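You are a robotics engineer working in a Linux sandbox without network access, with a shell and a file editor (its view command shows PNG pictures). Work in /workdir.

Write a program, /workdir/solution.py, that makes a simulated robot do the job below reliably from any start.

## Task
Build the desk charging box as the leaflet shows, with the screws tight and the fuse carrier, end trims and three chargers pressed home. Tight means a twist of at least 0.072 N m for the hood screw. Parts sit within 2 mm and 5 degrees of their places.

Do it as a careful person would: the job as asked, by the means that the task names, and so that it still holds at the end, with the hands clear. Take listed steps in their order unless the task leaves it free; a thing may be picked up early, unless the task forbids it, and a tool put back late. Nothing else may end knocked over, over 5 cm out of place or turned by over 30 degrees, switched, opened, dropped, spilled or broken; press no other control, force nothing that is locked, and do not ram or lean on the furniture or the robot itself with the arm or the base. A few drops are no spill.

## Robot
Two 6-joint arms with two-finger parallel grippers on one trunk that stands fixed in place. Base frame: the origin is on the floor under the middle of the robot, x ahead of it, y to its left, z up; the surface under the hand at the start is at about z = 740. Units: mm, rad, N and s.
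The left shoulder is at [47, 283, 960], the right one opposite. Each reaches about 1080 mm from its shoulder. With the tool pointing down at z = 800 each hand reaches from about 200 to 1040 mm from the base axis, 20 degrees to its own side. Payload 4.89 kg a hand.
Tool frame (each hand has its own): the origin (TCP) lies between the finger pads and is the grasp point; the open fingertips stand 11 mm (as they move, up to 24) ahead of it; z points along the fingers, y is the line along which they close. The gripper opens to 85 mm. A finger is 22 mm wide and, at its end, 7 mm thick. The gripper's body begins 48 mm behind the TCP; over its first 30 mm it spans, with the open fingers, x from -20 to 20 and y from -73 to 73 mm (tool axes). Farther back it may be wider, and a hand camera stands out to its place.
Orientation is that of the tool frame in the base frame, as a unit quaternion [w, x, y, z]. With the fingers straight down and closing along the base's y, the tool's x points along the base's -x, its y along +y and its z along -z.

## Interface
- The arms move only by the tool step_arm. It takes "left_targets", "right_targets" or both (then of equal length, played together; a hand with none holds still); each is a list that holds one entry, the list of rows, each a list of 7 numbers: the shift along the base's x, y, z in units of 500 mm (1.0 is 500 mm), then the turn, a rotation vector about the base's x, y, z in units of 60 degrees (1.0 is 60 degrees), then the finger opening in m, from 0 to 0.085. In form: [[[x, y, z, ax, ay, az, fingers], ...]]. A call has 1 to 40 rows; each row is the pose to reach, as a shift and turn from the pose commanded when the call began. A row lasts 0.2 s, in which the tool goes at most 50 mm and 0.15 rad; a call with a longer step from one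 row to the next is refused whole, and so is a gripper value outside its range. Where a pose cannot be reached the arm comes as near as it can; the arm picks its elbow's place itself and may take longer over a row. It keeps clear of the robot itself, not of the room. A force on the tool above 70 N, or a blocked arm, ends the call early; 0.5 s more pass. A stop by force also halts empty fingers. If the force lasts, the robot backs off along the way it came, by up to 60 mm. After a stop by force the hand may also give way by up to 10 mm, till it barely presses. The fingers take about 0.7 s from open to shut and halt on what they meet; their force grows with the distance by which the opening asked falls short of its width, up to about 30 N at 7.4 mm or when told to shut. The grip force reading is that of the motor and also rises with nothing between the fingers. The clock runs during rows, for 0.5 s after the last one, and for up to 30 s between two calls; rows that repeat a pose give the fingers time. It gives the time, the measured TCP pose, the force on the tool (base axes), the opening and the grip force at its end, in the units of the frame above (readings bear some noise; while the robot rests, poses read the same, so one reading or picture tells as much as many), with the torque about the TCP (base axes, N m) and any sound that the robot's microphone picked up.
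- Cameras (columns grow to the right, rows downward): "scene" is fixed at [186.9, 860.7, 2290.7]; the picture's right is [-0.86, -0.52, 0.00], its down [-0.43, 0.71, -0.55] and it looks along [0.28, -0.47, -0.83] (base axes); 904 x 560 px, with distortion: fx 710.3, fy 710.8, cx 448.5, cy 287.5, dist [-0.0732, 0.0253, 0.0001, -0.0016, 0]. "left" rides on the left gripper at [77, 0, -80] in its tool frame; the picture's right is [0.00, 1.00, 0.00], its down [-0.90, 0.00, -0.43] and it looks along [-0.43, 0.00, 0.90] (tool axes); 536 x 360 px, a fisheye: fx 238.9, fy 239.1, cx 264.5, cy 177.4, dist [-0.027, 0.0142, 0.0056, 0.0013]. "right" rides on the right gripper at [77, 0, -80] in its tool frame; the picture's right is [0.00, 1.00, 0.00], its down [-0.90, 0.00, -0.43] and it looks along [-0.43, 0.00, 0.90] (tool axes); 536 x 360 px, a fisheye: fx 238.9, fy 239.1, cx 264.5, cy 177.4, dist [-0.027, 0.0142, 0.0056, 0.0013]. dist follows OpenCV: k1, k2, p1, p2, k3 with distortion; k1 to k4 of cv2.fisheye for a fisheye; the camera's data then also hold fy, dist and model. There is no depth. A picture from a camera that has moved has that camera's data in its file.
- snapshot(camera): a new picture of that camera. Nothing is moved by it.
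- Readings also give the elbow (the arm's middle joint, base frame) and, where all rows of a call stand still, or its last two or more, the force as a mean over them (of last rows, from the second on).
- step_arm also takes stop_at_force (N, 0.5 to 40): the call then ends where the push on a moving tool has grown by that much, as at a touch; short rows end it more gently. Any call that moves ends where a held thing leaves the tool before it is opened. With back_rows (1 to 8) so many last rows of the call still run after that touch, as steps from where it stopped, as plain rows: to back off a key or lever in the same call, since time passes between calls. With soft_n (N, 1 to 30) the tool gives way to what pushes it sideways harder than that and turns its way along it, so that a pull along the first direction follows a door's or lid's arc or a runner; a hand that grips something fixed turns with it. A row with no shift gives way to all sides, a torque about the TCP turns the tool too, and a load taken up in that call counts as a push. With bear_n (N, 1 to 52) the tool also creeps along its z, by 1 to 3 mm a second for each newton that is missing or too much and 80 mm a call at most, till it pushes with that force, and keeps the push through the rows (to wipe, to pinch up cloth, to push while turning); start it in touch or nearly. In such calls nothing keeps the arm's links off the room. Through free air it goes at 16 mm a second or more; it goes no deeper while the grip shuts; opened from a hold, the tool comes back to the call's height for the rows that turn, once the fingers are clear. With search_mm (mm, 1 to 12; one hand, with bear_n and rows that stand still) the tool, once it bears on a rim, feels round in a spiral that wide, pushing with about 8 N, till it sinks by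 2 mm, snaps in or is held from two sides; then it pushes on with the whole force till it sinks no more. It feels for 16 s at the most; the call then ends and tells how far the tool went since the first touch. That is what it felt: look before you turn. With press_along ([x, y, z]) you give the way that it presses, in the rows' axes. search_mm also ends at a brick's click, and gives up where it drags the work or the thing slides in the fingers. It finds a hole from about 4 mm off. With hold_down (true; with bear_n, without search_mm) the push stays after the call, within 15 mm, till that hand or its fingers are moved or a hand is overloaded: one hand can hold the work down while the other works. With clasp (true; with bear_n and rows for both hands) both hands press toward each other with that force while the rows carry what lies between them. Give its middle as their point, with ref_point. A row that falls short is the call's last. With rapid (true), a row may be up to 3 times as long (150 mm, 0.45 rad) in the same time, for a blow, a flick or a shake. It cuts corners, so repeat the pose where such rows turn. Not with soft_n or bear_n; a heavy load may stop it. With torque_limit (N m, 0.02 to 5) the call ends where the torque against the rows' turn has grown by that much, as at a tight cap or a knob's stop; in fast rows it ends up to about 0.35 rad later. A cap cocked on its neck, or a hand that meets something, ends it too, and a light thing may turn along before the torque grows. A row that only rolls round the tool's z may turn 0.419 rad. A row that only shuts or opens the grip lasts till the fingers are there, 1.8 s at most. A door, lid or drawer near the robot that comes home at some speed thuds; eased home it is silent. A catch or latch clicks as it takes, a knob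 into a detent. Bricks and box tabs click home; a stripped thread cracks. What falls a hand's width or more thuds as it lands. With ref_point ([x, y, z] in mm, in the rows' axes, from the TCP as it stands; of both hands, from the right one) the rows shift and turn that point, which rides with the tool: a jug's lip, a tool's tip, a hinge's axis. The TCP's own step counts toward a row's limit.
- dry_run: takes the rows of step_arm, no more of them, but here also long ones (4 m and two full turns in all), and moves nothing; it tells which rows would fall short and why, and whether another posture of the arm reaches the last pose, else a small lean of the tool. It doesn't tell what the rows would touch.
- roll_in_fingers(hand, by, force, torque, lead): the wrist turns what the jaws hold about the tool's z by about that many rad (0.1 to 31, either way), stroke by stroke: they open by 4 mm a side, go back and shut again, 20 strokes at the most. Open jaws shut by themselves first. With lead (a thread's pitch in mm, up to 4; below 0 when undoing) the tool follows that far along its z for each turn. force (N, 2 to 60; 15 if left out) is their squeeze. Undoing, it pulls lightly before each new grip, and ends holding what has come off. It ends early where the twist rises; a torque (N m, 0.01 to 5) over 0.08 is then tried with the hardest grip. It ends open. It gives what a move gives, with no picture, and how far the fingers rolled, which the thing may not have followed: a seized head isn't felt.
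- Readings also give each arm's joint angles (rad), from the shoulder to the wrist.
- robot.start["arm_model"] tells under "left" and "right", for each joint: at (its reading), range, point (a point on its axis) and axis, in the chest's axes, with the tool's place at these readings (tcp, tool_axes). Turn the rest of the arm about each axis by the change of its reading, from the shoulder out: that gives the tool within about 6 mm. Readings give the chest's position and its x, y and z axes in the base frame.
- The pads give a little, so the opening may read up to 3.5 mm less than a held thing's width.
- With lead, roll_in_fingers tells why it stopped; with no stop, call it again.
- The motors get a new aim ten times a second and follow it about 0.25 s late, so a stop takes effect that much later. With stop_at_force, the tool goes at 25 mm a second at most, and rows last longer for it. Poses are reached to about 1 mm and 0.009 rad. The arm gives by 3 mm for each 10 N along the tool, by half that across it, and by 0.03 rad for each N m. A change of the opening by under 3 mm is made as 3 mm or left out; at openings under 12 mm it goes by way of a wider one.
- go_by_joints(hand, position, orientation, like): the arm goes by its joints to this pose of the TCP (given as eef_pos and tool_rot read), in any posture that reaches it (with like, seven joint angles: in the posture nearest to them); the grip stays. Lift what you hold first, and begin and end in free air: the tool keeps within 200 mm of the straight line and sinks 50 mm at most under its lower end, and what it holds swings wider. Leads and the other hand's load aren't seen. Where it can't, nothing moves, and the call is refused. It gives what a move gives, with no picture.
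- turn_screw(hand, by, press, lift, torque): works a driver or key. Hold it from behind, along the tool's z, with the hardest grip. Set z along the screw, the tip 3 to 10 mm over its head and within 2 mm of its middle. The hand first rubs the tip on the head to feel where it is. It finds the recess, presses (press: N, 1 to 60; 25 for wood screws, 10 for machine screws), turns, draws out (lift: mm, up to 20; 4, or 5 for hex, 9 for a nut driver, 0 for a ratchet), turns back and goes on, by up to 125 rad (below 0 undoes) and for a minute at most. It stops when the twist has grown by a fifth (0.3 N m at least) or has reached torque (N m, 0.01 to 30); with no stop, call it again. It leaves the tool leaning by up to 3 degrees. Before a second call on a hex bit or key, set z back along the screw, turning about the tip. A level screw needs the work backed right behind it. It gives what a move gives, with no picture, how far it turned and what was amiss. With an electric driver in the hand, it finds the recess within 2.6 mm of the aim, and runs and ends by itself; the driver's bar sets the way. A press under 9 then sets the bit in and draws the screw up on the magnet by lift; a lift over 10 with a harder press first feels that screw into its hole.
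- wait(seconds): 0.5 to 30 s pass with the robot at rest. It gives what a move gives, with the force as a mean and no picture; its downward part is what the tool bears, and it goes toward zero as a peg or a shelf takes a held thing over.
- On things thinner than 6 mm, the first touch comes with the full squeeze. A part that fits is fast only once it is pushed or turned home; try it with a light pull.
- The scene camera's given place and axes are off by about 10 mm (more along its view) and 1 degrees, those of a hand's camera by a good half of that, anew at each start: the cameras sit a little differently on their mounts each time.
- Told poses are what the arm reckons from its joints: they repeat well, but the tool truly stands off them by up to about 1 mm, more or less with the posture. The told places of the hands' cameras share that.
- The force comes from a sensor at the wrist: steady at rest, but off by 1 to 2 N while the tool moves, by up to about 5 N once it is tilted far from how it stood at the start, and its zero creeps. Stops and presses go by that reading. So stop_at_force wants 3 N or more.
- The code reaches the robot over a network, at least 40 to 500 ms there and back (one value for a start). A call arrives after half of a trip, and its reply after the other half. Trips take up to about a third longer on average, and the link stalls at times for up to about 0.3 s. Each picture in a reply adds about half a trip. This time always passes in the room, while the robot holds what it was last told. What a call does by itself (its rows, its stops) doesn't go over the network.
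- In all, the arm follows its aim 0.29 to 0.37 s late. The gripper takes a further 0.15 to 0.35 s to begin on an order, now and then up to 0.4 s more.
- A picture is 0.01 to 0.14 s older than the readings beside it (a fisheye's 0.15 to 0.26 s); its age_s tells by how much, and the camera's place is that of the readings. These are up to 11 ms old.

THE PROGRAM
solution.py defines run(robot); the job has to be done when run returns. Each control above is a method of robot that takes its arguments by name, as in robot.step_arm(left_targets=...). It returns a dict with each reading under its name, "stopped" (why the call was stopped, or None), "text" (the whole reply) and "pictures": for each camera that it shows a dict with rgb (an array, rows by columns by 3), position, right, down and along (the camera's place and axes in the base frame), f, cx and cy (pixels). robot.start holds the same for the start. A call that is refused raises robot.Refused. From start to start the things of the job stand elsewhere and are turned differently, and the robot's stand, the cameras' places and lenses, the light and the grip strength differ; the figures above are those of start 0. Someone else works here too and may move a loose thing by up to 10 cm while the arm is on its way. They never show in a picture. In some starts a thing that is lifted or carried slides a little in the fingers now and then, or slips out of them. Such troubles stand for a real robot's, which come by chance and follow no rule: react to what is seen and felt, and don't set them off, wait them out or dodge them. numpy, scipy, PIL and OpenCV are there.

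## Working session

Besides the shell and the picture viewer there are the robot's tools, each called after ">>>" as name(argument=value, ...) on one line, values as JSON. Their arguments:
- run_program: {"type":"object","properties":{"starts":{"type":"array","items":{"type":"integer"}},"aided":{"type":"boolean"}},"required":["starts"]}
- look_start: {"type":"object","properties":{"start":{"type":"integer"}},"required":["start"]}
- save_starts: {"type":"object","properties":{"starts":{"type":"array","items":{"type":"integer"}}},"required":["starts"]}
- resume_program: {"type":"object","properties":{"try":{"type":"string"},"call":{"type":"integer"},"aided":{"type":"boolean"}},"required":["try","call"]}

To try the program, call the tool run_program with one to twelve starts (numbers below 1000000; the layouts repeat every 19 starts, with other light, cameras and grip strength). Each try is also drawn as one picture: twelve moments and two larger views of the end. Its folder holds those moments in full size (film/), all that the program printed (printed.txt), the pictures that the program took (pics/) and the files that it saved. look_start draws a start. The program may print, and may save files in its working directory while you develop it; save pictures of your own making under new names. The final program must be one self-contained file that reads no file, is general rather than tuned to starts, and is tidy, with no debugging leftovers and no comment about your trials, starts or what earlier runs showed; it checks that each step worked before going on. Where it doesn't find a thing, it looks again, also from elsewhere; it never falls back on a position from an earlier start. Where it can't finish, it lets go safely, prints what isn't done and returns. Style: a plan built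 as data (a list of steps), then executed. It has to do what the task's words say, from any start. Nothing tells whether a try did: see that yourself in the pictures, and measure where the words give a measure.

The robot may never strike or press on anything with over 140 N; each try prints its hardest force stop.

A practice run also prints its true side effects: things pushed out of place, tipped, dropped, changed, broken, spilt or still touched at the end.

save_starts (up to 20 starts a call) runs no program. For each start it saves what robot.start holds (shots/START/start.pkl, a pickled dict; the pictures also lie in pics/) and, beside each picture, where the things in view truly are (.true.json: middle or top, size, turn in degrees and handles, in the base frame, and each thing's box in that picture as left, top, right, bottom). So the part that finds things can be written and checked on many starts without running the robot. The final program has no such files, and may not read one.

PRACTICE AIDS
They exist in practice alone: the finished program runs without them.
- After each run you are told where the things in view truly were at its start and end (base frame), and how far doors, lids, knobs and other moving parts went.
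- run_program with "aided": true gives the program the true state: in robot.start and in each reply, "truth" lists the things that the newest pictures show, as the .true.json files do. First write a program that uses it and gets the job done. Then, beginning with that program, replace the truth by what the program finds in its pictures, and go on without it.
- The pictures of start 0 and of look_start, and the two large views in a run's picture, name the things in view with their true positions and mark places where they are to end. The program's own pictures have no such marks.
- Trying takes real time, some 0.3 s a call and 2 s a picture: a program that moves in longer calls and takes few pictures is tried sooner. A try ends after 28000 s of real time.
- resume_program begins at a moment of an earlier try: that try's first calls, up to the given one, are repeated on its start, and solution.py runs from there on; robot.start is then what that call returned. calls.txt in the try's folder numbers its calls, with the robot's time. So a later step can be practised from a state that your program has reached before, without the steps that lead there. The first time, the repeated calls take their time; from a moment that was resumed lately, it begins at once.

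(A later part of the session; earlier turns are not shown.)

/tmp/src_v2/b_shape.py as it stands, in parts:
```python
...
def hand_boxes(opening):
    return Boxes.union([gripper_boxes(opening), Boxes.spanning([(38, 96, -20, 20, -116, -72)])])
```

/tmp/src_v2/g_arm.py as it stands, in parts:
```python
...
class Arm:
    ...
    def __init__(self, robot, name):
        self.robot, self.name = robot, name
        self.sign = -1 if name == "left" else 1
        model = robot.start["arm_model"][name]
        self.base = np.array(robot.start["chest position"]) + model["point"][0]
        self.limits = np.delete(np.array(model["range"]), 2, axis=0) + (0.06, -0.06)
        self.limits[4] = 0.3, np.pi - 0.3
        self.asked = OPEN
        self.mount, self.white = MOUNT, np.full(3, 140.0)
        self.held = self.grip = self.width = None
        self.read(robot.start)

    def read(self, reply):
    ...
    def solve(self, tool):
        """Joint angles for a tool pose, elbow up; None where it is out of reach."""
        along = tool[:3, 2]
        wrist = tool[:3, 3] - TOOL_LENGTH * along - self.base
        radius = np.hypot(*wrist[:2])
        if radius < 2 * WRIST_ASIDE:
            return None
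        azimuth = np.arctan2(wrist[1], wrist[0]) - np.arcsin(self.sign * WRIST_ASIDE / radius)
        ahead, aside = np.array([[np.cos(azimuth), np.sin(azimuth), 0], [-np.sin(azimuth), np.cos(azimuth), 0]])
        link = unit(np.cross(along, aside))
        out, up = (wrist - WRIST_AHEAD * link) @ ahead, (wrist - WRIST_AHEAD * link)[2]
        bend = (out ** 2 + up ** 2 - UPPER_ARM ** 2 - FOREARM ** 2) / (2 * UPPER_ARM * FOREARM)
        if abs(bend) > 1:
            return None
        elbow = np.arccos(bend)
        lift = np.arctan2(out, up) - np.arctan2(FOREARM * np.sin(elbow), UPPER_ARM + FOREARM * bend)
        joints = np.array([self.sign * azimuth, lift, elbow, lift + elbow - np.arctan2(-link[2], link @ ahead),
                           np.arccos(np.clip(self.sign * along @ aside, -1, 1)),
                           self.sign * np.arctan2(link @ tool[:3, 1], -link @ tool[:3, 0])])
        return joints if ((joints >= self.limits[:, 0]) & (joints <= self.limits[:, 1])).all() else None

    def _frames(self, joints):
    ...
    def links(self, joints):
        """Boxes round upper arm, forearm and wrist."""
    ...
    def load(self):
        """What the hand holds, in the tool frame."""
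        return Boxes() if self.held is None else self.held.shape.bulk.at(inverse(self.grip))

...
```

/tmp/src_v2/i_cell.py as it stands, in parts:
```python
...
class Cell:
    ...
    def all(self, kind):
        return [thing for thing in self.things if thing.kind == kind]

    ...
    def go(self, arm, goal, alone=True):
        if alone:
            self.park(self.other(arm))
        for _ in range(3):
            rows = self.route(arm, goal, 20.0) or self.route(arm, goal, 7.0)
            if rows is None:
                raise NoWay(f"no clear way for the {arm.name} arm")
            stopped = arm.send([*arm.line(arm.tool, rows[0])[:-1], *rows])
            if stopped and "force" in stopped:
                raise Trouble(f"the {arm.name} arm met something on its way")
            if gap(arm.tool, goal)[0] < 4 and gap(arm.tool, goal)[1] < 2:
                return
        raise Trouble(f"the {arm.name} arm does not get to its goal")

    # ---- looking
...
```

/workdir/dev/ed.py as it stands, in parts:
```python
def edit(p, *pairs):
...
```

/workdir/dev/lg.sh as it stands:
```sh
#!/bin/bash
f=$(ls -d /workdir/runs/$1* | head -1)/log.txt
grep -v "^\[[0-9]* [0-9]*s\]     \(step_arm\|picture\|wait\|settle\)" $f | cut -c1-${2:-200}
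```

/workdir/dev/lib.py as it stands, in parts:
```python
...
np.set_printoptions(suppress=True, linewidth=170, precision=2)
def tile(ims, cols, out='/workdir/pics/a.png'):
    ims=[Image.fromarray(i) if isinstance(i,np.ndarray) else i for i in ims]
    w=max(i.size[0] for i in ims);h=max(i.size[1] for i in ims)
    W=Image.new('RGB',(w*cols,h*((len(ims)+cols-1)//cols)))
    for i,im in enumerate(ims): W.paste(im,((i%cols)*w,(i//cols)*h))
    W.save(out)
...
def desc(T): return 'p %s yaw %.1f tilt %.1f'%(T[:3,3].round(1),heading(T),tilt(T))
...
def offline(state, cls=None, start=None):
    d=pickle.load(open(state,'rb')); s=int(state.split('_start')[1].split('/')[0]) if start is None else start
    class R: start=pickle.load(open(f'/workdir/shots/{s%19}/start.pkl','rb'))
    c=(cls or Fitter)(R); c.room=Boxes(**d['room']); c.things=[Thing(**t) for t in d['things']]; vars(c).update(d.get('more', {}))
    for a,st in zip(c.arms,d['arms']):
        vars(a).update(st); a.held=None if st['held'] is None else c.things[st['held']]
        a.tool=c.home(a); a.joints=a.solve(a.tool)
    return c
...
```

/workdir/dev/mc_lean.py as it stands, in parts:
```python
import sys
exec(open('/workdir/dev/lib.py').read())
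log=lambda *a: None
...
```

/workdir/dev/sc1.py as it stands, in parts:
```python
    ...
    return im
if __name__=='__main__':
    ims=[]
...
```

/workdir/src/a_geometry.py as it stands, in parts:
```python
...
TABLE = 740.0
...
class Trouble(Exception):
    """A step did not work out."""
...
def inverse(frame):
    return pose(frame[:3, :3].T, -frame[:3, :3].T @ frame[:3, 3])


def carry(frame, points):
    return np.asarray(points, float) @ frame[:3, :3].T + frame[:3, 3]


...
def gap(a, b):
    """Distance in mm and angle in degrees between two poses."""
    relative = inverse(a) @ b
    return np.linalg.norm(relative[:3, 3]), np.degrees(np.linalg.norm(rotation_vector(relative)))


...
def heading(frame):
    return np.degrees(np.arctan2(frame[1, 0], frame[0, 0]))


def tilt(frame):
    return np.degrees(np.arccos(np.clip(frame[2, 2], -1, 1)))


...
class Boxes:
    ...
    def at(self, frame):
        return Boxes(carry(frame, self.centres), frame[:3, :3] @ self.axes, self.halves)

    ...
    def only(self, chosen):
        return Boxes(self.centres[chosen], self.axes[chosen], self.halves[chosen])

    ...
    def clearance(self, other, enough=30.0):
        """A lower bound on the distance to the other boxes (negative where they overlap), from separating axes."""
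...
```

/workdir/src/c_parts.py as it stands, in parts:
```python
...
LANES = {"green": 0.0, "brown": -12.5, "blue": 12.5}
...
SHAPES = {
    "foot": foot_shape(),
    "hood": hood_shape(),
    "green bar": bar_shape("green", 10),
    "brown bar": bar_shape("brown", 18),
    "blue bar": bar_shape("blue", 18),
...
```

```bash
cd /workdir && cat > /tmp/t22.py <<'EOF'
exec(open('/workdir/dev/lib.py').read())
import re
D=pickle.load(open('/workdir/runs/043_start0/probe.pkl','rb'))
print(collections.Counter(re.sub(r'[-\d.]+','#',t)[:150] for *_,t in D).most_common(8))
bad=np.array(["robot's body" in t for *_,t in D]); print(bad.sum())
J=np.array([j for _,j,_,_ in D])
print(J[bad].round(2)[:40])
for k in range(6): print(k,J[bad,k].min().round(2),J[bad,k].max().round(2),'| good',J[~bad,k].min().round(2),J[~bad,k].max().round(2))
import matplotlib; matplotlib.use('Agg'); import matplotlib.pyplot as P
f,a=P.subplots(1,4,figsize=(18,5))
for ax,(i,k) in zip(a,((2,3),(2,1),(2,4),(2,5))):
    ax.plot(J[~bad,i],J[~bad,k],'g.',ms=2); ax.plot(J[bad,i],J[bad,k],'r.'); ax.set_title(f'{i} {k}')
P.savefig('/workdir/pics/a.png',dpi=70)
EOF
python3 /tmp/t22.py
```

```text
[('every row is in reach', 1368), ('left hand would fall short: row # (row #: joint # at its end (# is at the shoulder); short by # mm and # rad; another posture of the arm reaches the l', 44), ('right hand would fall short: row # (row #: joint # at its end (# is at the shoulder); short by # mm and # rad; another posture of the arm reaches the ', 43), ("left hand would fall short: row # (row #: the arm would meet the robot's body; short by # mm and # rad; no clear posture reaches the last pose from he", 10), ("right hand would fall short: row # (row #: the arm would meet the robot's body; short by # mm and # rad; no clear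 posture reaches the last pose from h", 10), ('left hand would fall short: row #, # (row #: joint # at its end (# is at the shoulder); short by # mm and # rad; another posture of the arm reaches th', 8), ('right hand would fall short: row #, # (row #: joint # at its end (# is at the shoulder); short by # mm and # rad; another posture of the arm reaches t', 8), ("left hand would fall short: row # (row #: the arm would meet the robot's body; short by # mm and # rad; another posture of the arm reaches the last po", 3)]
28
[[-0.07  0.64  2.24  1.91  2.67  0.48]
 [ 0.58  1.01  2.52  4.38  2.74  0.47]
 [-0.    0.32  2.17  2.24  2.6  -1.87]
 [ 0.21  1.12  2.53  4.64  2.64  1.24]
 [ 0.22  0.75  2.69  4.2   2.78 -2.73]
 [ 0.99  0.59  2.46  2.87  2.61  1.27]
 [ 0.94  0.88  2.57  4.67  2.32 -1.54]
 [-1.35  0.48  2.5   1.71  1.03  1.92]
 [-0.06  0.57  2.64  4.    2.76  2.95]
 [-0.44 -0.04  2.79  2.76  1.57  0.02]
 [ 0.67  0.78  2.12  3.81  2.7   1.4 ]
 [-0.65  0.04  2.79  3.36  1.6   0.48]
 [ 0.56  0.25  2.79  3.55  1.71 -2.07]
 [ 0.18 -0.02  2.24  1.43  2.77 -1.52]
 [-0.28  0.52  2.51  3.88  2.74  2.46]
 [ 0.11 -0.11  2.44  1.8   2.84  1.67]
 [ 0.11  0.45  2.32  1.7   2.58  0.71]
 [ 0.23  0.36  2.27  3.21  2.83 -2.89]
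 [ 0.37  0.42  1.97  2.69  2.59 -2.53]
 [ 0.78  0.59  2.11  2.15  2.83  0.86]
 [-0.14  0.14  2.78  3.3   1.2   2.1 ]
 [ 0.67 -0.13  2.52  2.55  2.61  0.85]
 [-0.76  0.99  2.56  4.41  0.88  2.93]
 [ 0.91  0.41  2.47  3.52  2.81 -1.87]
 [-0.29  0.12  2.38  2.42  2.62 -2.36]
 [-0.56  1.12  2.54  4.7   1.5  -1.64]
 [ 0.53  1.1   2.58  4.48  2.76  2.93]
 [-0.3   0.53  2.31  2.78  2.62 -2.58]]
0 -1.35 0.99 | good -1.61 1.11
1 -0.13 1.12 | good -0.68 1.18
2 1.97 2.79 | good 1.9 2.78
3 1.43 4.7 | good 0.96 4.69
4 0.88 2.84 | good 0.3 2.81
5 -2.89 2.95 | good -2.99 2.99Traceback (most recent call last):
  File "/tmp/t22.py", line 9, in <module>
    import matplotlib; matplotlib.use('Agg'); import matplotlib.pyplot as P
    ^^^^^^^^^^^^^^^^^
ModuleNotFoundError: No module named 'matplotlib'
```

```bash
cd /workdir && cat > /tmp/t22.py <<'EOF'
exec(open('/workdir/dev/lib.py').read())
import re
D=pickle.load(open('/workdir/runs/043_start0/probe.pkl','rb'))
c=offline('/workdir/runs/042_start123/state_0108.pkl',Builder)
bad=np.array(["robot's body" in t for *_,t in D]); J=np.array([j for _,j,_,_ in D])
print(collections.Counter(re.findall(r'joint (\d) at',t)[0] for *_,t in D if 'at its end' in t))
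e=np.array(['at its end' in t for *_,t in D]); print(np.percentile(J[e],[0,10,50,90,100],axis=0)); print([t for *_,t in D if 'at its end' in t][:2])
R=[]
for h,j,tool,t in D:
    arm=getattr(c,h); L=arm.links(j); hand=hand_boxes(85).at(tool)
    R.append((hand.clearance(L.only([0]),200),hand.clearance(L.only([1]),200),L.only([2,3,4]).clearance(L.only([0]),200)))
R=np.array(R)
print(np.c_[R,J][bad].round(2))
print('good',np.percentile(R[~bad],[0,.5,1,2,5,10,50],axis=0))
EOF
python3 /tmp/t22.py; grep -n "def hand_boxes" -A14 src/*.py; cat /tmp/o0 /tmp/o1
```

```text
Counter({'6': 104})
[[-1.58 -0.61  1.91  1.05  0.35 -2.97]
 [-1.07 -0.39  2.    1.36  0.76 -2.73]
 [-0.69  0.09  2.24  2.04  1.39  2.57]
 [ 0.66  0.45  2.54  2.93  1.85  2.95]
 [ 1.11  1.15  2.67  4.66  2.53  2.99]]
['left hand would fall short: row 6 (row 6: joint 6 at its end (1 is at the shoulder); short by 5.0 mm and 0.401 rad; another posture of the arm reaches the last pose)', 'right hand would fall short: row 6 (row 6: joint 6 at its end (1 is at the shoulder); short by 4.0 mm and 0.401 rad; another posture of the arm reaches the last pose)']
[[200.    46.3  183.61  -0.07   0.64   2.24   1.91   2.67   0.48]
 [121.2  -24.68  73.37   0.58   1.01   2.52   4.38   2.74   0.47]
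 [200.    53.04 200.    -0.     0.32   2.17   2.24   2.6   -1.87]
 [107.8  -42.74  52.76   0.21   1.12   2.53   4.64   2.64   1.24]
 [ 99.18 -14.91  55.9    0.22   0.75   2.69   4.2    2.78  -2.73]
 [200.    29.11 124.15   0.99   0.59   2.46   2.87   2.61   1.27]
 [112.54 -11.28  27.52   0.94   0.88   2.57   4.67   2.32  -1.54]
 [ 79.81 118.08 111.64  -1.35   0.48   2.5    1.71   1.03   1.92]
 [131.11  -8.98  82.58  -0.06   0.57   2.64   4.     2.76   2.95]
 [ 77.31  98.64  18.81  -0.44  -0.04   2.79   2.76   1.57   0.02]
 [200.     2.67 200.     0.67   0.78   2.12   3.81   2.7    1.4 ]
 [150.9   72.09   7.88  -0.65   0.04   2.79   3.36   1.6    0.48]
 [168.12  64.94  11.     0.56   0.25   2.79   3.55   1.71  -2.07]
 [200.    18.39 184.46   0.18  -0.02   2.24   1.43   2.77  -1.52]
 [174.13  16.16 124.38  -0.28   0.52   2.51   3.88   2.74   2.46]
 [192.15  30.59 128.73   0.11  -0.11   2.44   1.8    2.84   1.67]
 [180.65  41.5  160.7    0.11   0.45   2.32   1.7    2.58   0.71]
 [200.     9.2  178.92   0.23   0.36   2.27   3.21   2.83  -2.89]
 [200.    44.18 200.     0.37   0.42   1.97   2.69   2.59  -2.53]
 [200.    33.03 200.     0.78   0.59   2.11   2.15   2.83   0.86]
 [159.82 104.92  13.44  -0.14   0.14   2.78   3.3    1.2    2.1 ]
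 [196.73  49.57 112.96   0.67  -0.13   2.52   2.55   2.61   0.85]
 [154.74 115.27  54.83  -0.76   0.99   2.56   4.41   0.88   2.93]
 [200.    -4.27 126.27   0.91   0.41   2.47   3.52   2.81  -1.87]
 [200.    53.87 155.75  -0.29   0.12   2.38   2.42   2.62  -2.36]
 [153.39  47.15  41.62  -0.56   1.12   2.54   4.7    1.5   -1.64]
 [103.26 -42.99  60.55   0.53   1.1    2.58   4.48   2.76   2.93]
 [200.    37.7  163.83  -0.3    0.53   2.31   2.78   2.62  -2.58]]
good [[  3.24 -42.73  15.13]
 [ 63.6    3.16  31.22]
 [ 78.27  12.31  37.63]
 [ 97.18  21.37  47.05]
 [126.14  38.55  65.11]
 [155.6   54.2   89.15]
 [200.    97.9  191.71]]
src/b_shape.py:122:def hand_boxes(opening):
src/b_shape.py-123-    return Boxes.union([gripper_boxes(opening), Boxes.spanning([(38, 96, -20, 20, -116, -72)])])
```

```bash
cd /workdir && cat > /tmp/t23.py <<'EOF'
exec(open('/workdir/dev/lib.py').read())
c=offline('/workdir/runs/042_start123/state_0108.pkl',Builder)
J=[];K=[]
for f in glob.glob('/workdir/runs/03[58]*/w*.pkl')+glob.glob('/workdir/runs/040*/w*.pkl'):
    d=pickle.load(open(f,'rb')); j=getattr(c,d['hand']).solve(d['tool'])
    if j is not None: J.append(j);K.append((f[14:],[h for h,_ in d['held']]))
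J=np.array(J); print(len(J)); print(np.percentile(J,[0,.1,1,50,99,99.9,100],axis=0))
for j,k in zip(J,K):
    if j[2]>2.7 or j[3]>4.3 or j[4]>2.5: print(j,k)
EOF
python3 /tmp/t23.py | head -40
```

```text
6765
[[-0.86 -0.28  0.11  0.11  0.59 -2.99]
 [-0.63 -0.13  0.19  0.17  0.67 -2.99]
 [-0.36  0.07  0.37  1.08  1.05 -2.93]
 [ 0.23  0.62  1.54  2.16  1.57 -0.2 ]
 [ 0.81  1.24  2.35  3.55  2.05  2.69]
 [ 0.95  1.31  2.5   4.63  2.28  2.97]
 [ 1.05  1.37  2.67  4.65  2.56  2.99]]
[0.62 0.78 2.3  4.5  1.72 2.05] ('035_start77/w123.pkl', ['socket'])
[ 0.33  0.83  2.14  4.44  1.19 -0.29] ('038_start111/w394.pkl', ['screw'])
[ 0.32  0.83  2.17  4.48  1.17 -0.29] ('038_start111/w393.pkl', ['screw'])
[0.64 0.79 2.3  4.51 1.73 0.83] ('035_start84/w159.pkl', ['screw'])
[ 0.16  0.85  2.3   4.65  0.93 -0.96] ('038_start108/w230.pkl', ['charger'])
[ 0.28  0.83  2.17  4.44  1.08 -0.11] ('038_start108/w232.pkl', ['charger'])
[ 0.27  0.87  2.12  4.48  1.04 -0.08] ('038_start108/w124.pkl', ['usb'])
[ 0.16  0.84  2.31  4.64  0.93 -0.1 ] ('038_start108/w231.pkl', ['charger'])
[ 0.18  0.82  2.3   4.58  0.94 -0.97] ('038_start108/w122.pkl', ['usb'])
[ 0.19  0.82  2.29  4.58  0.96 -0.1 ] ('038_start108/w123.pkl', ['usb'])
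[ 0.23  0.84  2.3   4.63  1.06 -1.5 ] ('035_start92/w126.pkl', ['socket'])
[ 0.3   0.87  2.13  4.51  1.13 -1.49] ('035_start92/w127.pkl', ['socket'])
[ 0.32  0.84  2.18  4.5   1.19 -0.29] ('035_start92/w169.pkl', ['screw'])
[ 0.34  0.84  2.14  4.47  1.2  -0.29] ('035_start92/w170.pkl', ['screw'])
[ 0.23  0.84  2.29  4.63  1.06 -0.62] ('035_start92/w125.pkl', ['socket'])
[ 0.3   0.81  1.55  1.92  2.56 -1.06] ('035_start81/w083.pkl', ['fuse carrier'])
[ 0.38  0.86  1.42  1.74  2.52 -0.92] ('035_start81/w082.pkl', [])
[ 0.44  0.78  2.3   4.49  1.4  -0.32] ('035_start83/w178.pkl', ['screw'])
[ 0.46  0.79  2.26  4.47  1.43 -0.31] ('035_start83/w179.pkl', ['screw'])
[0.35 0.85 2.15 4.48 1.23 1.28] ('035_start89/w129.pkl', ['usb'])
[0.27 0.83 2.32 4.63 1.15 2.15] ('035_start89/w127.pkl', ['usb'])
[0.28 0.83 2.32 4.63 1.15 1.28] ('035_start89/w128.pkl', ['usb'])
[ 0.24  0.85  2.27  4.64  1.08 -0.9 ] ('038_start99/w130.pkl', ['socket'])
[ 0.24  0.86  2.27  4.65  1.07 -1.77] ('038_start99/w129.pkl', ['socket'])
[ 0.32  0.88  2.11  4.5   1.16 -0.89] ('038_start99/w131.pkl', ['socket'])
[0.65 0.78 2.31 4.5  1.75 1.19] ('040_start122/w168.pkl', ['screw'])
[0.63 0.77 2.32 4.51 1.73 2.06] ('040_start120/w243.pkl', ['socket'])
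[ 0.13  0.91  2.11  4.57  0.84 -1.06] ('040_start124/w271.pkl', ['charger'])
[ 0.13  0.91  2.11  4.57  0.84 -0.18] ('040_start124/w272.pkl', ['charger'])
[ 0.23  0.94  1.95  4.45  0.95 -0.17] ('040_start124/w273.pkl', ['charger'])
```

```bash
cd /workdir && cat > /tmp/e2.py <<'EOF'
exec(open('/workdir/dev/ed.py').read())
edit('src/g_arm.py',
("""        self.limits[4] = 0.3, np.pi - 0.3
""",
"""        self.limits[2, 1], self.limits[4] = 2.7, (0.3, 2.58)    # bent farther, the arm would meet itself
        self.barred = []                                        # postures that it turned out not to reach
"""),
("""        return joints if ((joints >= self.limits[:, 0]) & (joints <= self.limits[:, 1])).all() else None
""",
"""        allowed = ((joints >= self.limits[:, 0]) & (joints <= self.limits[:, 1])).all()
        return joints if allowed and all(abs(joints - other)[:5].max() > 0.12 for other in self.barred) else None
"""))
edit('src/i_cell.py',
("""        raise Trouble(f"the {arm.name} arm does not get to its goal")
""",
"""        if "robot's body" in arm.text and gap(arm.tool, goal)[0] < 60:
            arm.barred.append(arm.solve(goal))
        raise Trouble(f"the {arm.name} arm does not get to its goal")
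"""))
EOF
python3 /tmp/e2.py; sleep 420; python3 -c "
import pickle
print([len(pickle.load(open(f'/tmp/barres{k}.pkl','rb'))) for k in (0,1)])"
```

```text
[106, 105]
```

```bash
cd /workdir && cat > /tmp/t24.py <<'EOF'
exec(open('/workdir/dev/lib.py').read())
import sys
R=[r for k in (0,1) for r in pickle.load(open(f'/tmp/barres{k}.pkl','rb'))]
fold=lambda t: min(t,180-t)
def err(r,P):
    shape=SHAPES[r['kind']]; e=carry(P,shape.middle)-r['T']['centre']
    return abs(e@P[:3,0]),np.linalg.norm(e-(e@P[:3,0])*P[:3,0]),abs(fold(tilt(P))-fold(r['T']['tilt']))
def ok(r,P): e=err(r,P); return e[0]<8 and e[1]<3.2 and e[2]<30
def over(r): return r['foot'] is not None and (abs(carry(inverse(r['foot']),r['T']['centre']))<SHAPES['foot'].high)[:2].all()
def rep(name,f):
    c=collections.Counter()
    for r in R:
        k=('foot' if over(r) else 'free',len(r['ns'])); c[k+('n',)]+=1; c[k+('bad',)]+=not ok(r,f(r))
    print(name,{k[:2]:(c[k[:2]+('bad',)],c[k]) for k in sorted(c) if k[2]=='n'})
if __name__=='__main__':
  rep('old',lambda r:r['old'][1])
  rep('oracle',lambda r:max([c['P'] for c in r['new'][0]]+[r['new'][1][1]],key=lambda P:ok(r,P)))
  def pick(r,wb,sunk,floatpen,keep):
    def m(c):
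        return c['s']*(1-wb*c['b'])*(sunk if c['sunk']<0 or c['bottom']<TABLE-2 else 1)*(floatpen if c['bottom']>TABLE+2 and c['clear']>2 else 1)
    s,P,b=r['new'][1]
    return max([(m(c),c['P']) for c in r['new'][0]]+[(keep*s*(1-wb*b),P)],key=lambda p:p[0])[1]
  for a in [(0,1,1,1),(1,1,1,1),(0,.6,1,1),(0,.6,.6,1),(1,.6,.6,1),(1,.6,.6,1.15),(0,.6,.6,1.15),(1.5,.6,.6,1.15),(1,.6,.6,1.3)]: rep(a,lambda r:pick(r,*a))
  for r in R:
    P=pick(r,1,.6,.6,1.15)
    if not ok(r,P) and not over(r): print(r['run'],r['kind'],r['ns'],r['T']['centre'],r['T']['tilt'],np.round(err(r,P),1),desc(P),'|',np.round(err(r,r['P0']),1))
EOF
python3 /tmp/t24.py
```

```text
old {('foot', 2): (31, 36), ('foot', 4): (30, 87), ('free', 2): (16, 56), ('free', 4): (15, 32)}
oracle {('foot', 2): (19, 36), ('foot', 4): (23, 87), ('free', 2): (4, 56), ('free', 4): (0, 32)}
(0, 1, 1, 1) {('foot', 2): (26, 36), ('foot', 4): (29, 87), ('free', 2): (6, 56), ('free', 4): (0, 32)}
(1, 1, 1, 1) {('foot', 2): (24, 36), ('foot', 4): (29, 87), ('free', 2): (6, 56), ('free', 4): (0, 32)}
(0, 0.6, 1, 1) {('foot', 2): (26, 36), ('foot', 4): (30, 87), ('free', 2): (6, 56), ('free', 4): (0, 32)}
(0, 0.6, 0.6, 1) {('foot', 2): (26, 36), ('foot', 4): (30, 87), ('free', 2): (7, 56), ('free', 4): (0, 32)}
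(1, 0.6, 0.6, 1) {('foot', 2): (23, 36), ('foot', 4): (30, 87), ('free', 2): (7, 56), ('free', 4): (0, 32)}
(1, 0.6, 0.6, 1.15) {('foot', 2): (24, 36), ('foot', 4): (29, 87), ('free', 2): (8, 56), ('free', 4): (0, 32)}
(0, 0.6, 0.6, 1.15) {('foot', 2): (27, 36), ('foot', 4): (32, 87), ('free', 2): (8, 56), ('free', 4): (0, 32)}
(1.5, 0.6, 0.6, 1.15) {('foot', 2): (24, 36), ('foot', 4): (29, 87), ('free', 2): (8, 56), ('free', 4): (0, 32)}
(1, 0.6, 0.6, 1.3) {('foot', 2): (26, 36), ('foot', 4): (30, 87), ('free', 2): (8, 56), ('free', 4): (0, 32)}
040_start118 blue bar [90, 91] [754.0, -90.0, 757.0] 90 [7.9 3.8 0. ] p [765.7 -84.5 754.1] yaw 75.8 tilt 90.0 | [13.2  2.2  7.2]
040_start126 green bar [61, 62] [526.0, 73.0, 753.0] 25 [ 9.5  0.9 19.9] p [532.2  81.4 749.7] yaw 78.4 tilt 44.9 | [15.   7.9 19.9]
041_start116 blue bar [99, 100] [497.0, -311.0, 742.0] 90 [1.7 6.8 0.2] p [ 502.3 -309.4  747.8] yaw -89.9 tilt 90.2 | [1.2 5.7 0.2]
041_start121 green bar [134, 135] [503.0, 309.0, 745.0] 0 [ 0.2  0.8 46.1] p [506.3 309.2 749.2] yaw -90.2 tilt 133.9 | [ 0.4  0.8 46.1]
040_start118 blue bar [87, 88] [754.0, -90.0, 757.0] 90 [12.5  7.2  0. ] p [743.4 -74.6 752.2] yaw 78.2 tilt 90.0 | [3.9 2.5 0. ]
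041_start121 green bar [132, 133] [503.0, 309.0, 745.0] 0 [ 0.4  0.8 46.1] p [506.2 309.4 749.2] yaw -90.2 tilt 133.9 | [ 2.   0.7 46.1]
041_start126 blue bar [120, 121] [769.0, -15.0, 771.0] 0 [ 0.4  6.  36.9] p [759.  -14.5 767.7] yaw 90.0 tilt 36.9 | [ 1.1  5.8 36.9]
041_start126 blue bar [129, 130] [767.0, -15.0, 771.0] 23 [ 8.1  3.2 23. ] p [763.8 -23.1 762. ] yaw 90.0 tilt 0.0 | [18.7  3.1 23. ]
```

```bash
cd /workdir && cat > /tmp/t25.py <<'EOF'
__name__='x'
exec(open('/tmp/t24.py').read())
n=0
for r in R:
    if over(r) and len(r['ns'])==4:
        best=max(r['new'][0],key=lambda c:c['s']); s,P=best['s'],best['P']
        t=carry(inverse(r['foot']),r['T']['centre']); yaw=(r['T']['yaw']-heading(r['foot'])+90)%180-90
        lane=abs(yaw)<1.5 and t[2]<20 and min(abs(t[1]-l) for l in LANES.values())<4 and fold(r['T']['tilt'])<40
        if not lane: print(r['run'][:3],r['run'][-3:],r['kind'][:3],r['ns'][0],t.round(0),'y%.0f t%d'%(yaw,r['T']['tilt']),'new %.2f'%s,np.round(err(r,P),1),'old %.2f'%r['old'][0],np.round(err(r,r['old'][1]),1), '' if ok(r,P) else 'BAD')
        else: n+=1
print(n)
EOF
python3 /tmp/t25.py
```

```text
041 114 bro 76 [ 34. -19.  24.] y-1 t0 new 0.71 [0.1 0.4 0.3] old 0.53 [0.1 0.3 0. ] 
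041 115 gre 53 [43. -1. 20.] y-4 t0 new 0.64 [0.  0.7 0. ] old 0.60 [0.1 0.6 0. ] 
041 118 gre 71 [ 48. -20.  20.] y-7 t0 new 0.58 [1.6 0.5 0.2] old 0.58 [1.5 0.6 0. ] 
041 118 blu 118 [41. -9. 24.] y-0 t39 new 0.57 [ 5.6  5.8 51. ] old 0.44 [ 4.8  6.6 39. ] BAD
041 118 blu 128 [42. -6. 25.] y-0 t0 new 0.55 [0.1 0.6 0.2] old 0.51 [0.7 1.2 0. ] 
041 119 gre 53 [52.  5. 35.] y-9 t7 new 0.37 [5.5 1.1 4.7] old 0.30 [2.6 9.6 7. ] 
041 119 bro 103 [ 29. -13.  21.] y0 t178 new 0.65 [6.3 0.5 0.2] old 0.65 [6.5 0.5 0.2] 
041 119 blu 130 [25. 11. 19.] y2 t81 new 0.70 [2.5 2.8 9. ] old 0.70 [0.5 0.9 8. ] 
041 119 blu 141 [25. 11. 19.] y2 t81 new 0.60 [2.5 2.2 9. ] old 0.83 [ 0.9  1.1 11. ] 
041 119 blu 149 [25. 11. 19.] y2 t81 new 0.60 [1.4 2.1 9. ] old 0.60 [ 0.6  1.2 10.9] 
041 119 blu 160 [25. 11. 19.] y2 t81 new 0.59 [1.9 2.4 9. ] old 0.67 [0.4 0.7 7. ] 
041 120 gre 53 [ 23. -11.  17.] y14 t90 new 0.68 [0.  0.5 0. ] old 0.46 [0.1 0.7 0. ] 
041 120 bro 88 [28. -9. 19.] y-0 t75 new 0.54 [ 3.2  2.5 15. ] old 0.57 [ 3.2  1.  15. ] 
041 120 blu 118 [32. 31. 17.] y1 t0 new 0.65 [5.2 0.6 0. ] old 0.41 [ 4.4 15.6 90. ] 
041 120 blu 126 [32. 30. 17.] y1 t0 new 0.64 [0.6 0.5 0. ] old 0.45 [ 1.5 11.3 84. ] 
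041 121 gre 101 [54. 19. 31.] y-5 t8 new 0.38 [11.4  4.5  3.4] old 0.33 [12.5  4.8  8. ] BAD
041 121 gre 113 [53. 27. 17.] y-27 t101 new 0.39 [ 0.8  9.1 11. ] old 0.27 [ 0.5  5.6 79. ] BAD
041 121 blu 181 [42.  1. 28.] y-4 t0 new 0.63 [0.4 0.8 0.1] old 0.64 [0.5 0.8 0. ] 
041 122 bro 72 [ 36. -18.  17.] y0 t90 new 0.66 [0.4 0.3 0. ] old 0.58 [0.3 0.5 0. ] 
041 122 bro 80 [ 36. -18.  17.] y0 t90 new 0.74 [ 0.4 21.1 89.7] old 0.66 [0.3 0.5 0. ] BAD
041 122 bro 91 [ 36. -18.  17.] y0 t90 new 0.66 [0.  0.3 0. ] old 0.60 [0.2 0.5 0. ] 
041 122 bro 102 [ 36. -18.  17.] y0 t90 new 0.65 [0.1 0.3 0. ] old 0.63 [0.2 0.5 0. ] 
041 122 bro 110 [ 36. -18.  17.] y0 t90 new 0.64 [0.3 0.9 0. ] old 0.62 [0.3 0.5 0. ] 
041 123 gre 53 [29. 30. 13.] y0 t0 new 0.68 [0.  1.3 0.2] old 0.60 [0.2 1.4 0. ] 
041 124 bro 79 [39. -9. 20.] y1 t30 new 0.64 [ 3.   4.8 28.4] old 0.55 [ 0.2  0.2 26.3] BAD
041 124 bro 90 [39. -9. 20.] y1 t30 new 0.55 [10.  14.1 30. ] old 0.57 [10.  14.1 30. ] BAD
041 124 bro 98 [39. -9. 20.] y0 t30 new 0.50 [ 0.1  1.  60. ] old 0.54 [ 0.   5.4 30.8] BAD
041 124 blu 133 [39. 20. 24.] y1 t0 new 0.62 [0.6 0.9 0.2] old 0.61 [0.8 0.4 0. ] 
041 126 blu 162 [43. 12. 21.] y-1 t2 new 0.61 [0.1 0.8 0.4] old 0.51 [1.3 0.7 0.5] 
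042 117 bro 73 [33. -5. 24.] y-0 t0 new 0.66 [0.2 0.5 0. ] old 0.64 [0.3 0.3 0. ] 
042 119 gre 53 [34. -1. 16.] y0 t49 new 0.53 [ 0.1  1.3 49. ] old 0.76 [0.  0.6 0.5] BAD
042 119 bro 128 [ 22. -15.  17.] y-1 t90 new 0.66 [0.2 0.2 0. ] old 0.66 [0.1 0.3 0. ] 
042 119 bro 136 [ 23. -15.  17.] y-1 t90 new 0.71 [0.5 0.7 0. ] old 0.64 [0.3 0.6 0. ] 
042 120 gre 60 [47. 12. 31.] y1 t8 new 0.35 [5.4 5.5 6.6] old 0.32 [4.  5.2 8. ] BAD
042 120 gre 72 [47. 12. 31.] y1 t8 new 0.29 [ 5.8 17.8  8. ] old 0.33 [ 5.7 17.3 33.5] BAD
042 120 gre 85 [47. 12. 31.] y-0 t8 new 0.62 [27.5 33.  82. ] old 0.62 [28.1 33.  82. ] BAD
042 120 gre 93 [48. 12. 31.] y-0 t8 new 0.44 [32.4 33.  82. ] old 0.65 [36.  33.3 56.7] BAD
042 120 bro 124 [ 39. -17.  20.] y-1 t30 new 0.47 [ 0.1  5.4 60. ] old 0.62 [0.4 0.4 0.9] BAD
042 126 gre 89 [35.  7. 20.] y1 t0 new 0.61 [0.7 1.3 0. ] old 0.52 [0.8 0.5 0. ] 
041 114 gre 57 [29.  7. 20.] y3 t0 new 0.61 [0.2 0.8 0.1] old 0.49 [0.1 0.3 0. ] 
041 114 blu 95 [58. -4. 38.] y0 t8 new 0.43 [4.  1.6 3.1] old 0.54 [0.4 0.2 0.9] 
041 115 bro 72 [ 33. -17.  24.] y-1 t0 new 0.61 [0.3 0.4 0.1] old 0.59 [0.2 0.4 0. ] 
041 118 blu 123 [42. -9. 25.] y-0 t0 new 0.62 [0.5 1.3 0.2] old 0.61 [0.7 1.2 0. ] 
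041 118 blu 136 [42. -6. 25.] y-0 t0 new 0.54 [9.4 1.2 0.1] old 0.53 [9.  0.4 0. ] BAD
041 119 gre 60 [52.  6. 35.] y-9 t7 new 0.60 [0.7 1.  0.7] old 0.62 [0.8 1.1 0. ] 
041 119 blu 126 [25. 11. 19.] y2 t81 new 0.69 [0.4 2.  9. ] old 0.83 [0.7 1.3 8. ] 
041 119 blu 134 [25. 11. 19.] y2 t81 new 0.55 [0.3 2.7 9. ] old 0.71 [0.4 1.1 8. ] 
041 119 blu 145 [25. 11. 19.] y2 t81 new 0.68 [1.2 2.5 9. ] old 0.63 [ 0.8  1.2 10.9] 
041 119 blu 156 [25. 11. 19.] y2 t81 new 0.59 [0.4 1.8 9. ] old 0.71 [0.6 0.6 7. ] 
041 119 blu 164 [25. 11. 19.] y2 t81 new 0.61 [0.6 2.6 9. ] old 0.66 [0.4 0.5 7. ] 
041 120 blu 122 [32. 30. 17.] y1 t0 new 0.58 [11.2  1.3  0.2] old 0.49 [10.2 10.1 86.5] BAD
041 120 blu 133 [32. 30. 17.] y1 t0 new 0.60 [0.4 0.4 0. ] old 0.60 [0.5 0.4 0. ] 
041 121 gre 108 [53. 20. 31.] y-5 t8 new 0.61 [ 1.  28.9 82. ] old 0.33 [ 1.2 19.8  8. ] BAD
041 121 gre 120 [53. 28. 17.] y-27 t101 new 0.46 [ 0.8  3.6 11. ] old 0.38 [ 0.1 14.5 11. ] BAD
041 122 gre 53 [33. -5. 20.] y-3 t0 new 0.62 [0.3 0.5 0. ] old 0.58 [0.1 0.4 0. ] 
041 122 bro 76 [ 36. -18.  17.] y0 t90 new 0.62 [0.2 0.4 0. ] old 0.58 [0.3 0.5 0. ] 
041 122 bro 87 [ 36. -18.  17.] y0 t90 new 0.68 [0.2 0.2 0. ] old 0.63 [0.1 0.5 0. ] 
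041 122 bro 95 [ 36. -18.  17.] y0 t90 new 0.70 [0.1 0.6 0. ] old 0.68 [0.1 0.4 0. ] 
041 122 bro 106 [ 36. -18.  17.] y0 t90 new 0.66 [0.1 0.5 0. ] old 0.66 [0.1 0.5 0. ] 
041 123 gre 62 [42. 13. 21.] y8 t0 new 0.55 [0.2 1.1 0.2] old 0.54 [0.4 0.9 0. ] 
041 124 bro 75 [39. -9. 20.] y0 t30 new 0.62 [ 0.4  4.6 28.4] old 0.56 [ 2.   0.2 26.3] BAD
041 124 bro 83 [39. -9. 21.] y1 t30 new 0.60 [ 0.   5.2 28. ] old 0.60 [ 1.2  4.2 26. ] BAD
041 124 bro 94 [40. -9. 21.] y0 t30 new 0.54 [ 0.3  5.  28.2] old 0.53 [ 0.8  5.2 23.1] BAD
041 124 bro 105 [39. -9. 20.] y1 t30 new 0.53 [12.9  7.4 60. ] old 0.40 [12.9  6.6 60. ] BAD
041 126 gre 53 [33. 11. 20.] y9 t0 new 0.62 [0.2 0.6 0. ] old 0.54 [0.3 0.5 0. ] 
041 126 blu 148 [40. 13. 21.] y0 t2 new 0.60 [4.9 0.5 0.2] old 0.58 [11.3  0.7  0.1] 
042 117 gre 53 [ 44. -14.  20.] y11 t0 new 0.68 [0.  1.1 0.2] old 0.55 [0.2 0.4 0. ] 
042 118 bro 78 [38. -8. 25.] y-0 t0 new 0.56 [0.9 1.  0.2] old 0.55 [0.7 0.5 0. ] 
042 119 bro 132 [ 22. -15.  17.] y-1 t90 new 0.72 [0.4 0.7 0. ] old 0.64 [0.1 0.2 0. ] 
042 119 bro 144 [ 23. -10.  17.] y0 t90 new 0.89 [0.3 0.8 0. ] old 0.89 [0.1 0.8 0. ] 
042 120 gre 53 [47. 12. 31.] y1 t8 new 0.30 [ 0.5 19.4 82. ] old 0.34 [ 0.3 15.3 26.3] BAD
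042 120 gre 67 [47. 12. 31.] y1 t8 new 0.31 [ 5.2 20.5  7.7] old 0.37 [ 4.5 16.4 33.9] BAD
042 120 gre 77 [48. 12. 31.] y-0 t8 new 0.39 [ 6.9 17.2  7.7] old 0.46 [ 6.2 17.4 33.5] BAD
042 120 gre 89 [47. 12. 31.] y-0 t8 new 0.48 [21. 33. 82.] old 0.49 [20.9 33.  82. ] BAD
042 120 gre 100 [48. 12. 31.] y-0 t8 new 0.30 [5.  0.5 3.2] old 0.45 [ 1.2  1.2 29.3] 
042 124 gre 95 [42.  2. 20.] y-7 t0 new 0.58 [0.5 0.3 0. ] old 0.57 [0.5 0.4 0. ] 
042 124 blu 135 [33. 31. 17.] y-1 t0 new 0.63 [0.1 0.8 0. ] old 0.63 [0.1 0.8 0. ] 
10
```

```bash
cd /workdir && dev/lg.sh 042_start119 150 | sed -n '/STEP fit green/,$p' | grep -v "large\|snap\|RSS\|STEP\|searching" | head -120
```

```text
[110 787s]   box 0.77 [0.1  0.01 0.18] [ 0. -0. -0.]
[115 798s] examine green bar 0.61 [696.6  85.  762. ] y90.1 t0.0
[115 798s]   TRUTH d[-0.4 -0.   0. ] yaw 0 tilt 0/0
[115 798s] take green bar right 5.0 [ 0.   0.  28.4] y180.0 t180.0 7.0
[118 804s]   confirm 0.68 [ 0.   -0.95  0.  ] [ 0.   0.  -0.2]
[127 813s] CHAOS green bar [33.12  5.26 80.02] [-0.2 -0.1  0.9]
[127 813s] TROUBLE fit green bar the green bar was released (test)
[145 911s]   box 0.72 [ 0.21 -0.05  0.03] [-0.  0.  0.]
[145 918s]   free 0.66 [32.38  4.34 18.8 ] [118.7  -0.2   0.2]
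[145 921s]   lane 0.29 33.8 -1.5
[145 921s] examine green bar 0.66 [531.3 131.1 759. ] y72.8 t118.7
[145 921s]   TRUTH d[-1.5 -1.2  0.6] yaw -0 tilt 119/49
[145 924s] take green bar right 11.17246064118131 [ 0.1 20.3 -6.1] y179.8 t61.3 7.0
[153 939s] set aside green bar [ 447.1 -289.   752.6] y90.0 t118.7
[166 964s] examine green bar 0.52 [ 447.8 -289.3  746.8] y90.2 t129.3
[166 964s]   TRUTH d[ 0.7 -2.3 -1.4] yaw 0 tilt 129/0
[166 965s] take green bar left 10.906490599478296 [-0.1 18.3 -9.9] y0.1 t50.7 7.0
[170 972s]   confirm 0.27 [-0.  -0.1 -0. ] [ 0.  -0.   0.1]
[170 972s] TROUBLE fit green bar the green bar does not show where it was
[184 998s] examine green bar 0.42 [ 448.8 -288.   751.7] y90.7 t131.6
[184 998s]   TRUTH d[ 1.6 -1.   3.4] yaw 1 tilt 132/0
[184 1000s] take green bar right 10.799209959750954 [ -0.2  17.7 -10.7] y-179.6 t48.4 7.0
[187 1007s]   confirm 0.13 [-0.    0.32  0.  ] [-0.   0.  -0.8]
[187 1007s] TROUBLE fit green bar the green bar does not show where it was
[198 1032s] examine green bar 0.39 [ 447.9 -287.   746.2] y90.1 t126.3
[198 1032s]   TRUTH d[ 0.9  0.  -1.7] yaw 0 tilt 126/0
[198 1034s] take green bar left 11.018773885461451 [-0.2 18.9 -8.9] y0.3 t53.7 7.0
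[202 1041s]   confirm 0.32 [ 0.   -0.04 -0.  ] [-0.  0.  0.]
[207 1046s] set aside green bar [452.5 340.9 748.8] y-90.0 t126.3
[223 1075s] examine green bar 0.38 [452.4 340.9 750.1] y-89.8 t121.3
[223 1075s]   TRUTH d[0.2 0.9 2.5] yaw 0 tilt 121/0
[223 1075s] take green bar left 11.141961087384024 [-0.  19.8 -7.1] y0.1 t58.7 7.0
[226 1080s]   confirm 0.01 [-0.   -0.49 -0.  ] [-0.   0.   0.2]
[226 1080s] TROUBLE fit green bar the green bar does not show where it was
[237 1097s] examine green bar 0.54 [450.4 342.3 751.1] y-90.0 t134.8
[237 1097s]   TRUTH d[-1.2  2.3  2.5] yaw 0 tilt 135/0
[237 1097s] take green bar right 10.617387712080108 [  0.   16.9 -11.8] y-0.1 t45.2 7.0
[241 1105s]   confirm 0.01 [-0.    1.61  0.  ] [-0.  0. -0.]
[241 1105s] TROUBLE fit green bar the green bar does not show where it was
[254 1126s] examine green bar 0.45 [451.7 339.9 749.3] y-90.2 t137.0
[254 1126s]   TRUTH d[ 0.3 -0.1  0.6] yaw -0 tilt 137/0
[254 1128s] take green bar left 10.474131637708716 [ -0.1  16.3 -12.5] y0.1 t43.0 7.0
[256 1131s]   confirm 0.16 [ 0.   -0.03 -0.  ] [-0.   0.  -0.3]
[262 1136s] set aside green bar [451.8 340.9 751.6] y-90.0 t137.0
[276 1167s] examine green bar 0.60 [453.  340.9 748.3] y-89.5 t135.9
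[276 1167s]   TRUTH d[ 1.5 -1.1 -0.3] yaw 1 tilt 136/0
[276 1170s] take green bar left 10.547510546407146 [ -0.   16.6 -12.1] y-180.0 t44.1 7.0
[279 1175s]   confirm 0.10 [-0.    0.25  0.  ] [ 0.   0.  -0.8]
[279 1175s] TROUBLE fit green bar the green bar does not show where it was
[289 1198s] examine green bar 0.47 [450.3 342.5 746. ] y-89.6 t180.0
[289 1198s]   TRUTH d[ 2.3  0.5 -4. ] yaw 0 tilt 180/0
[289 1199s] take green bar right 5.0 [ 34.    0.  -20.4] y-0.0 t0.0 7.0
[294 1207s]   confirm 0.34 [ 0.   -0.01 -0.  ] [0.  0.  0.1]
[299 1211s] hand over to 5.0 [ 0.   0.  28.4] y-0.0 t180.0 at [485.   -1.7 930.4] y107.8 t94.1
[307 1227s]   taker sees 0.39 [-0.42  0.51 -3.95] [ 1.1 -0.2 -0.2]
[317 1243s]   copper -0.65 1.17
[317 1243s] TROUBLE fit green bar the green bar is the wrong way up
[319 1245s] set aside green bar [448.4 341.  750. ] y90.0 t180.0
[333 1267s] examine green bar 0.63 [448.3 339.6 750.7] y90.1 t179.8
[333 1267s]   TRUTH d[ 0.3 -0.4  0.7] yaw 0 tilt 180/180
[333 1267s] take green bar left 5.0 [-34.    0.  -18.4] y-0.0 t0.0 7.0
[336 1272s]   confirm 0.70 [ 0.    0.24 -0.  ] [-0.   0.   0.3]
[341 1276s] hand over to 5.0 [ 0.   0.  28.4] y-0.0 t180.0 at [494.5   1.2 929.3] y-73.9 t81.7
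[349 1292s]   taker sees 0.60 [-0.68  0.01  0.76] [ 2.2  0.1 -0. ]
[362 1310s]   copper 0.21 0.30
[363 1314s]   box 0.69 [ 0.06 -0.09 -0.01] [-0.   0.  -0.1]
[367 1318s]   box 0.69 [ 0.32  0.03 -0.  ] [-0.  0. -0.]
[370 1323s]   touch [ 0.3 -0.1  1. ]
[371 1325s]   bear [0.4 0.2 0.9] [-1.6 -1.8  8.3]
[379 1337s]   box 0.67 [-0.37  0.23 -0.03] [-0.  -0.   0.3]
[379 1338s] SEAT green bar 0.57 at seat 0.57 [-0.04 -0.2  -0.02] [ 0.   0.  -0.1]
[379 1338s] DONE fit green bar d[-0.3 -0.5  0.2] yaw -0 tilt 0/0
[381 1342s]   box 0.65 [-0.35  0.1  -0.01] [ 0. -0. -0.]
[383 1345s]   press touch [ 0.6 -0.6 -0.2]
[383 1345s] PRESSED green bar True -0.2
[386 1349s]   box 0.68 [ 0.58 -0.24 -0.02] [-0.  0. -0.]
[388 1352s]   press touch [ 0.7 -0.2 -0. ]
[388 1352s] PRESSED green bar True -0.0
[389 1353s] DONE press green bar d[-0.1 -0.4  0.1] yaw -0 tilt 0/0
[394 1363s] examine brown bar 0.57 [732.7  84.  762. ] y90.0 t0.0
[394 1363s]   TRUTH d[-0.3 -1.   0. ] yaw -0 tilt 0/0
[394 1363s] take brown bar right 5.0 [ 0.   0.  36.4] y180.0 t180.0 7.0
[398 1370s]   confirm 0.72 [ 0.   -0.69  0.  ] [ 0.  -0.  -0.1]
[406 1379s] CHAOS brown bar [22.32 -2.92 68.78] [-0.   0.2  0. ]
[406 1379s] TROUBLE fit brown bar the brown bar was released (test)
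[425 1447s]   box 0.60 [-0.16  0.08  0.09] [-0. -0. -0.]
[425 1448s]   free 0.66 [22.48 -6.44 16.97] [90.  -0.4 -0.4]
[425 1449s]   lane 0.30 33.8 -9.8
[425 1449s] examine brown bar 0.66 [538.6 118.6 757.2] y72.3 t90.0
[425 1449s]   TRUTH d[ 0.1 -0.1  0.2] yaw 0 tilt 90/90
[425 1453s] TROUBLE fit brown bar the fingers do not get at the brown bar
[435 1472s]   box 0.64 [-0.11  0.    0.05] [-0. -0. -0.]
[435 1473s]   free 0.64 [22.76 -6.34 16.92] [90.  -0.4 -0.4]
[435 1474s]   lane 0.34 34.4 -10.0
[435 1474s] examine brown bar 0.64 [538.5 118.8 757.2] y72.4 t90.0
[435 1474s]   TRUTH d[0.1 0.1 0.2] yaw 0 tilt 90/90
[435 1477s] TROUBLE fit brown bar the fingers do not get at the brown bar
[445 1501s]   box 0.60 [-0.1  -0.13 -0.03] [-0. -0.  0.]
[445 1502s]   free 0.64 [22.53 -6.73 16.94] [90.  -0.4 -0.5]
[445 1502s]   lane 0.29 33.8 -14.9
[445 1502s] examine brown bar 0.64 [538.9 118.3 757.2] y72.3 t90.0
[445 1502s]   TRUTH d[ 0.5 -0.4  0.2] yaw 0 tilt 90/90
[445 1503s] take brown bar left 18.00003315838178 [-0.  25.1  9. ] y-180.0 t90.0 7.0
[454 1517s] TROUBLE fit brown bar the fingers did not close on the brown bar
[472 1569s]   box 0.60 [ 0.18 -0.08 -0.18] [0. 0. 0.]
[472 1569s]   free 0.89 [22.89 -1.44 17.11] [90.  -0.  -0.1]
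[472 1570s]   lane 0.33 34.1 9.4
[472 1570s] examine brown bar 0.89 [534.1 120.4 757.2] y72.8 t90.0
[472 1570s]   TRUTH d[ 0.7 -0.3  0.2] yaw -0 tilt 90/90
[472 1571s] take brown bar right 18.000001698610635 [-0.  25.1  9. ] y-180.0 t90.0 7.0
[480 1589s] TROUBLE fit brown bar the brown bar left the fingers
[501 1660s] examine brown bar 0.62 [589.  100.8 742.5] y66.0 t90.0
[501 1660s]   TRUTH d[0.3 0.2 0.5] yaw 0 tilt 90/90
[501 1661s] take brown bar left 18.0 [-35.   23.7   9. ] y-180.0 t90.0 7.0
[503 1665s]   confirm 0.87 [-0.01  1.06  0.01] [-0.  -0.  -0.4]
[509 1671s] hand over to 5.0 [ 0.   0.  36.4] y-0.0 t180.0 at [494.1   4.2 923.3] y-65.0 t42.2
[516 1684s]   taker sees 0.28 [-0.27  0.02  1.03] [ 0.5 -1.1 -0.3]
[525 1696s]   copper 0.36 0.06
[526 1697s]   box 0.35 [ 0.66  0.86 -0.01] [0.  0.  0.5]
[526 1697s] TROUBLE fit brown bar the box does not show where it was
```

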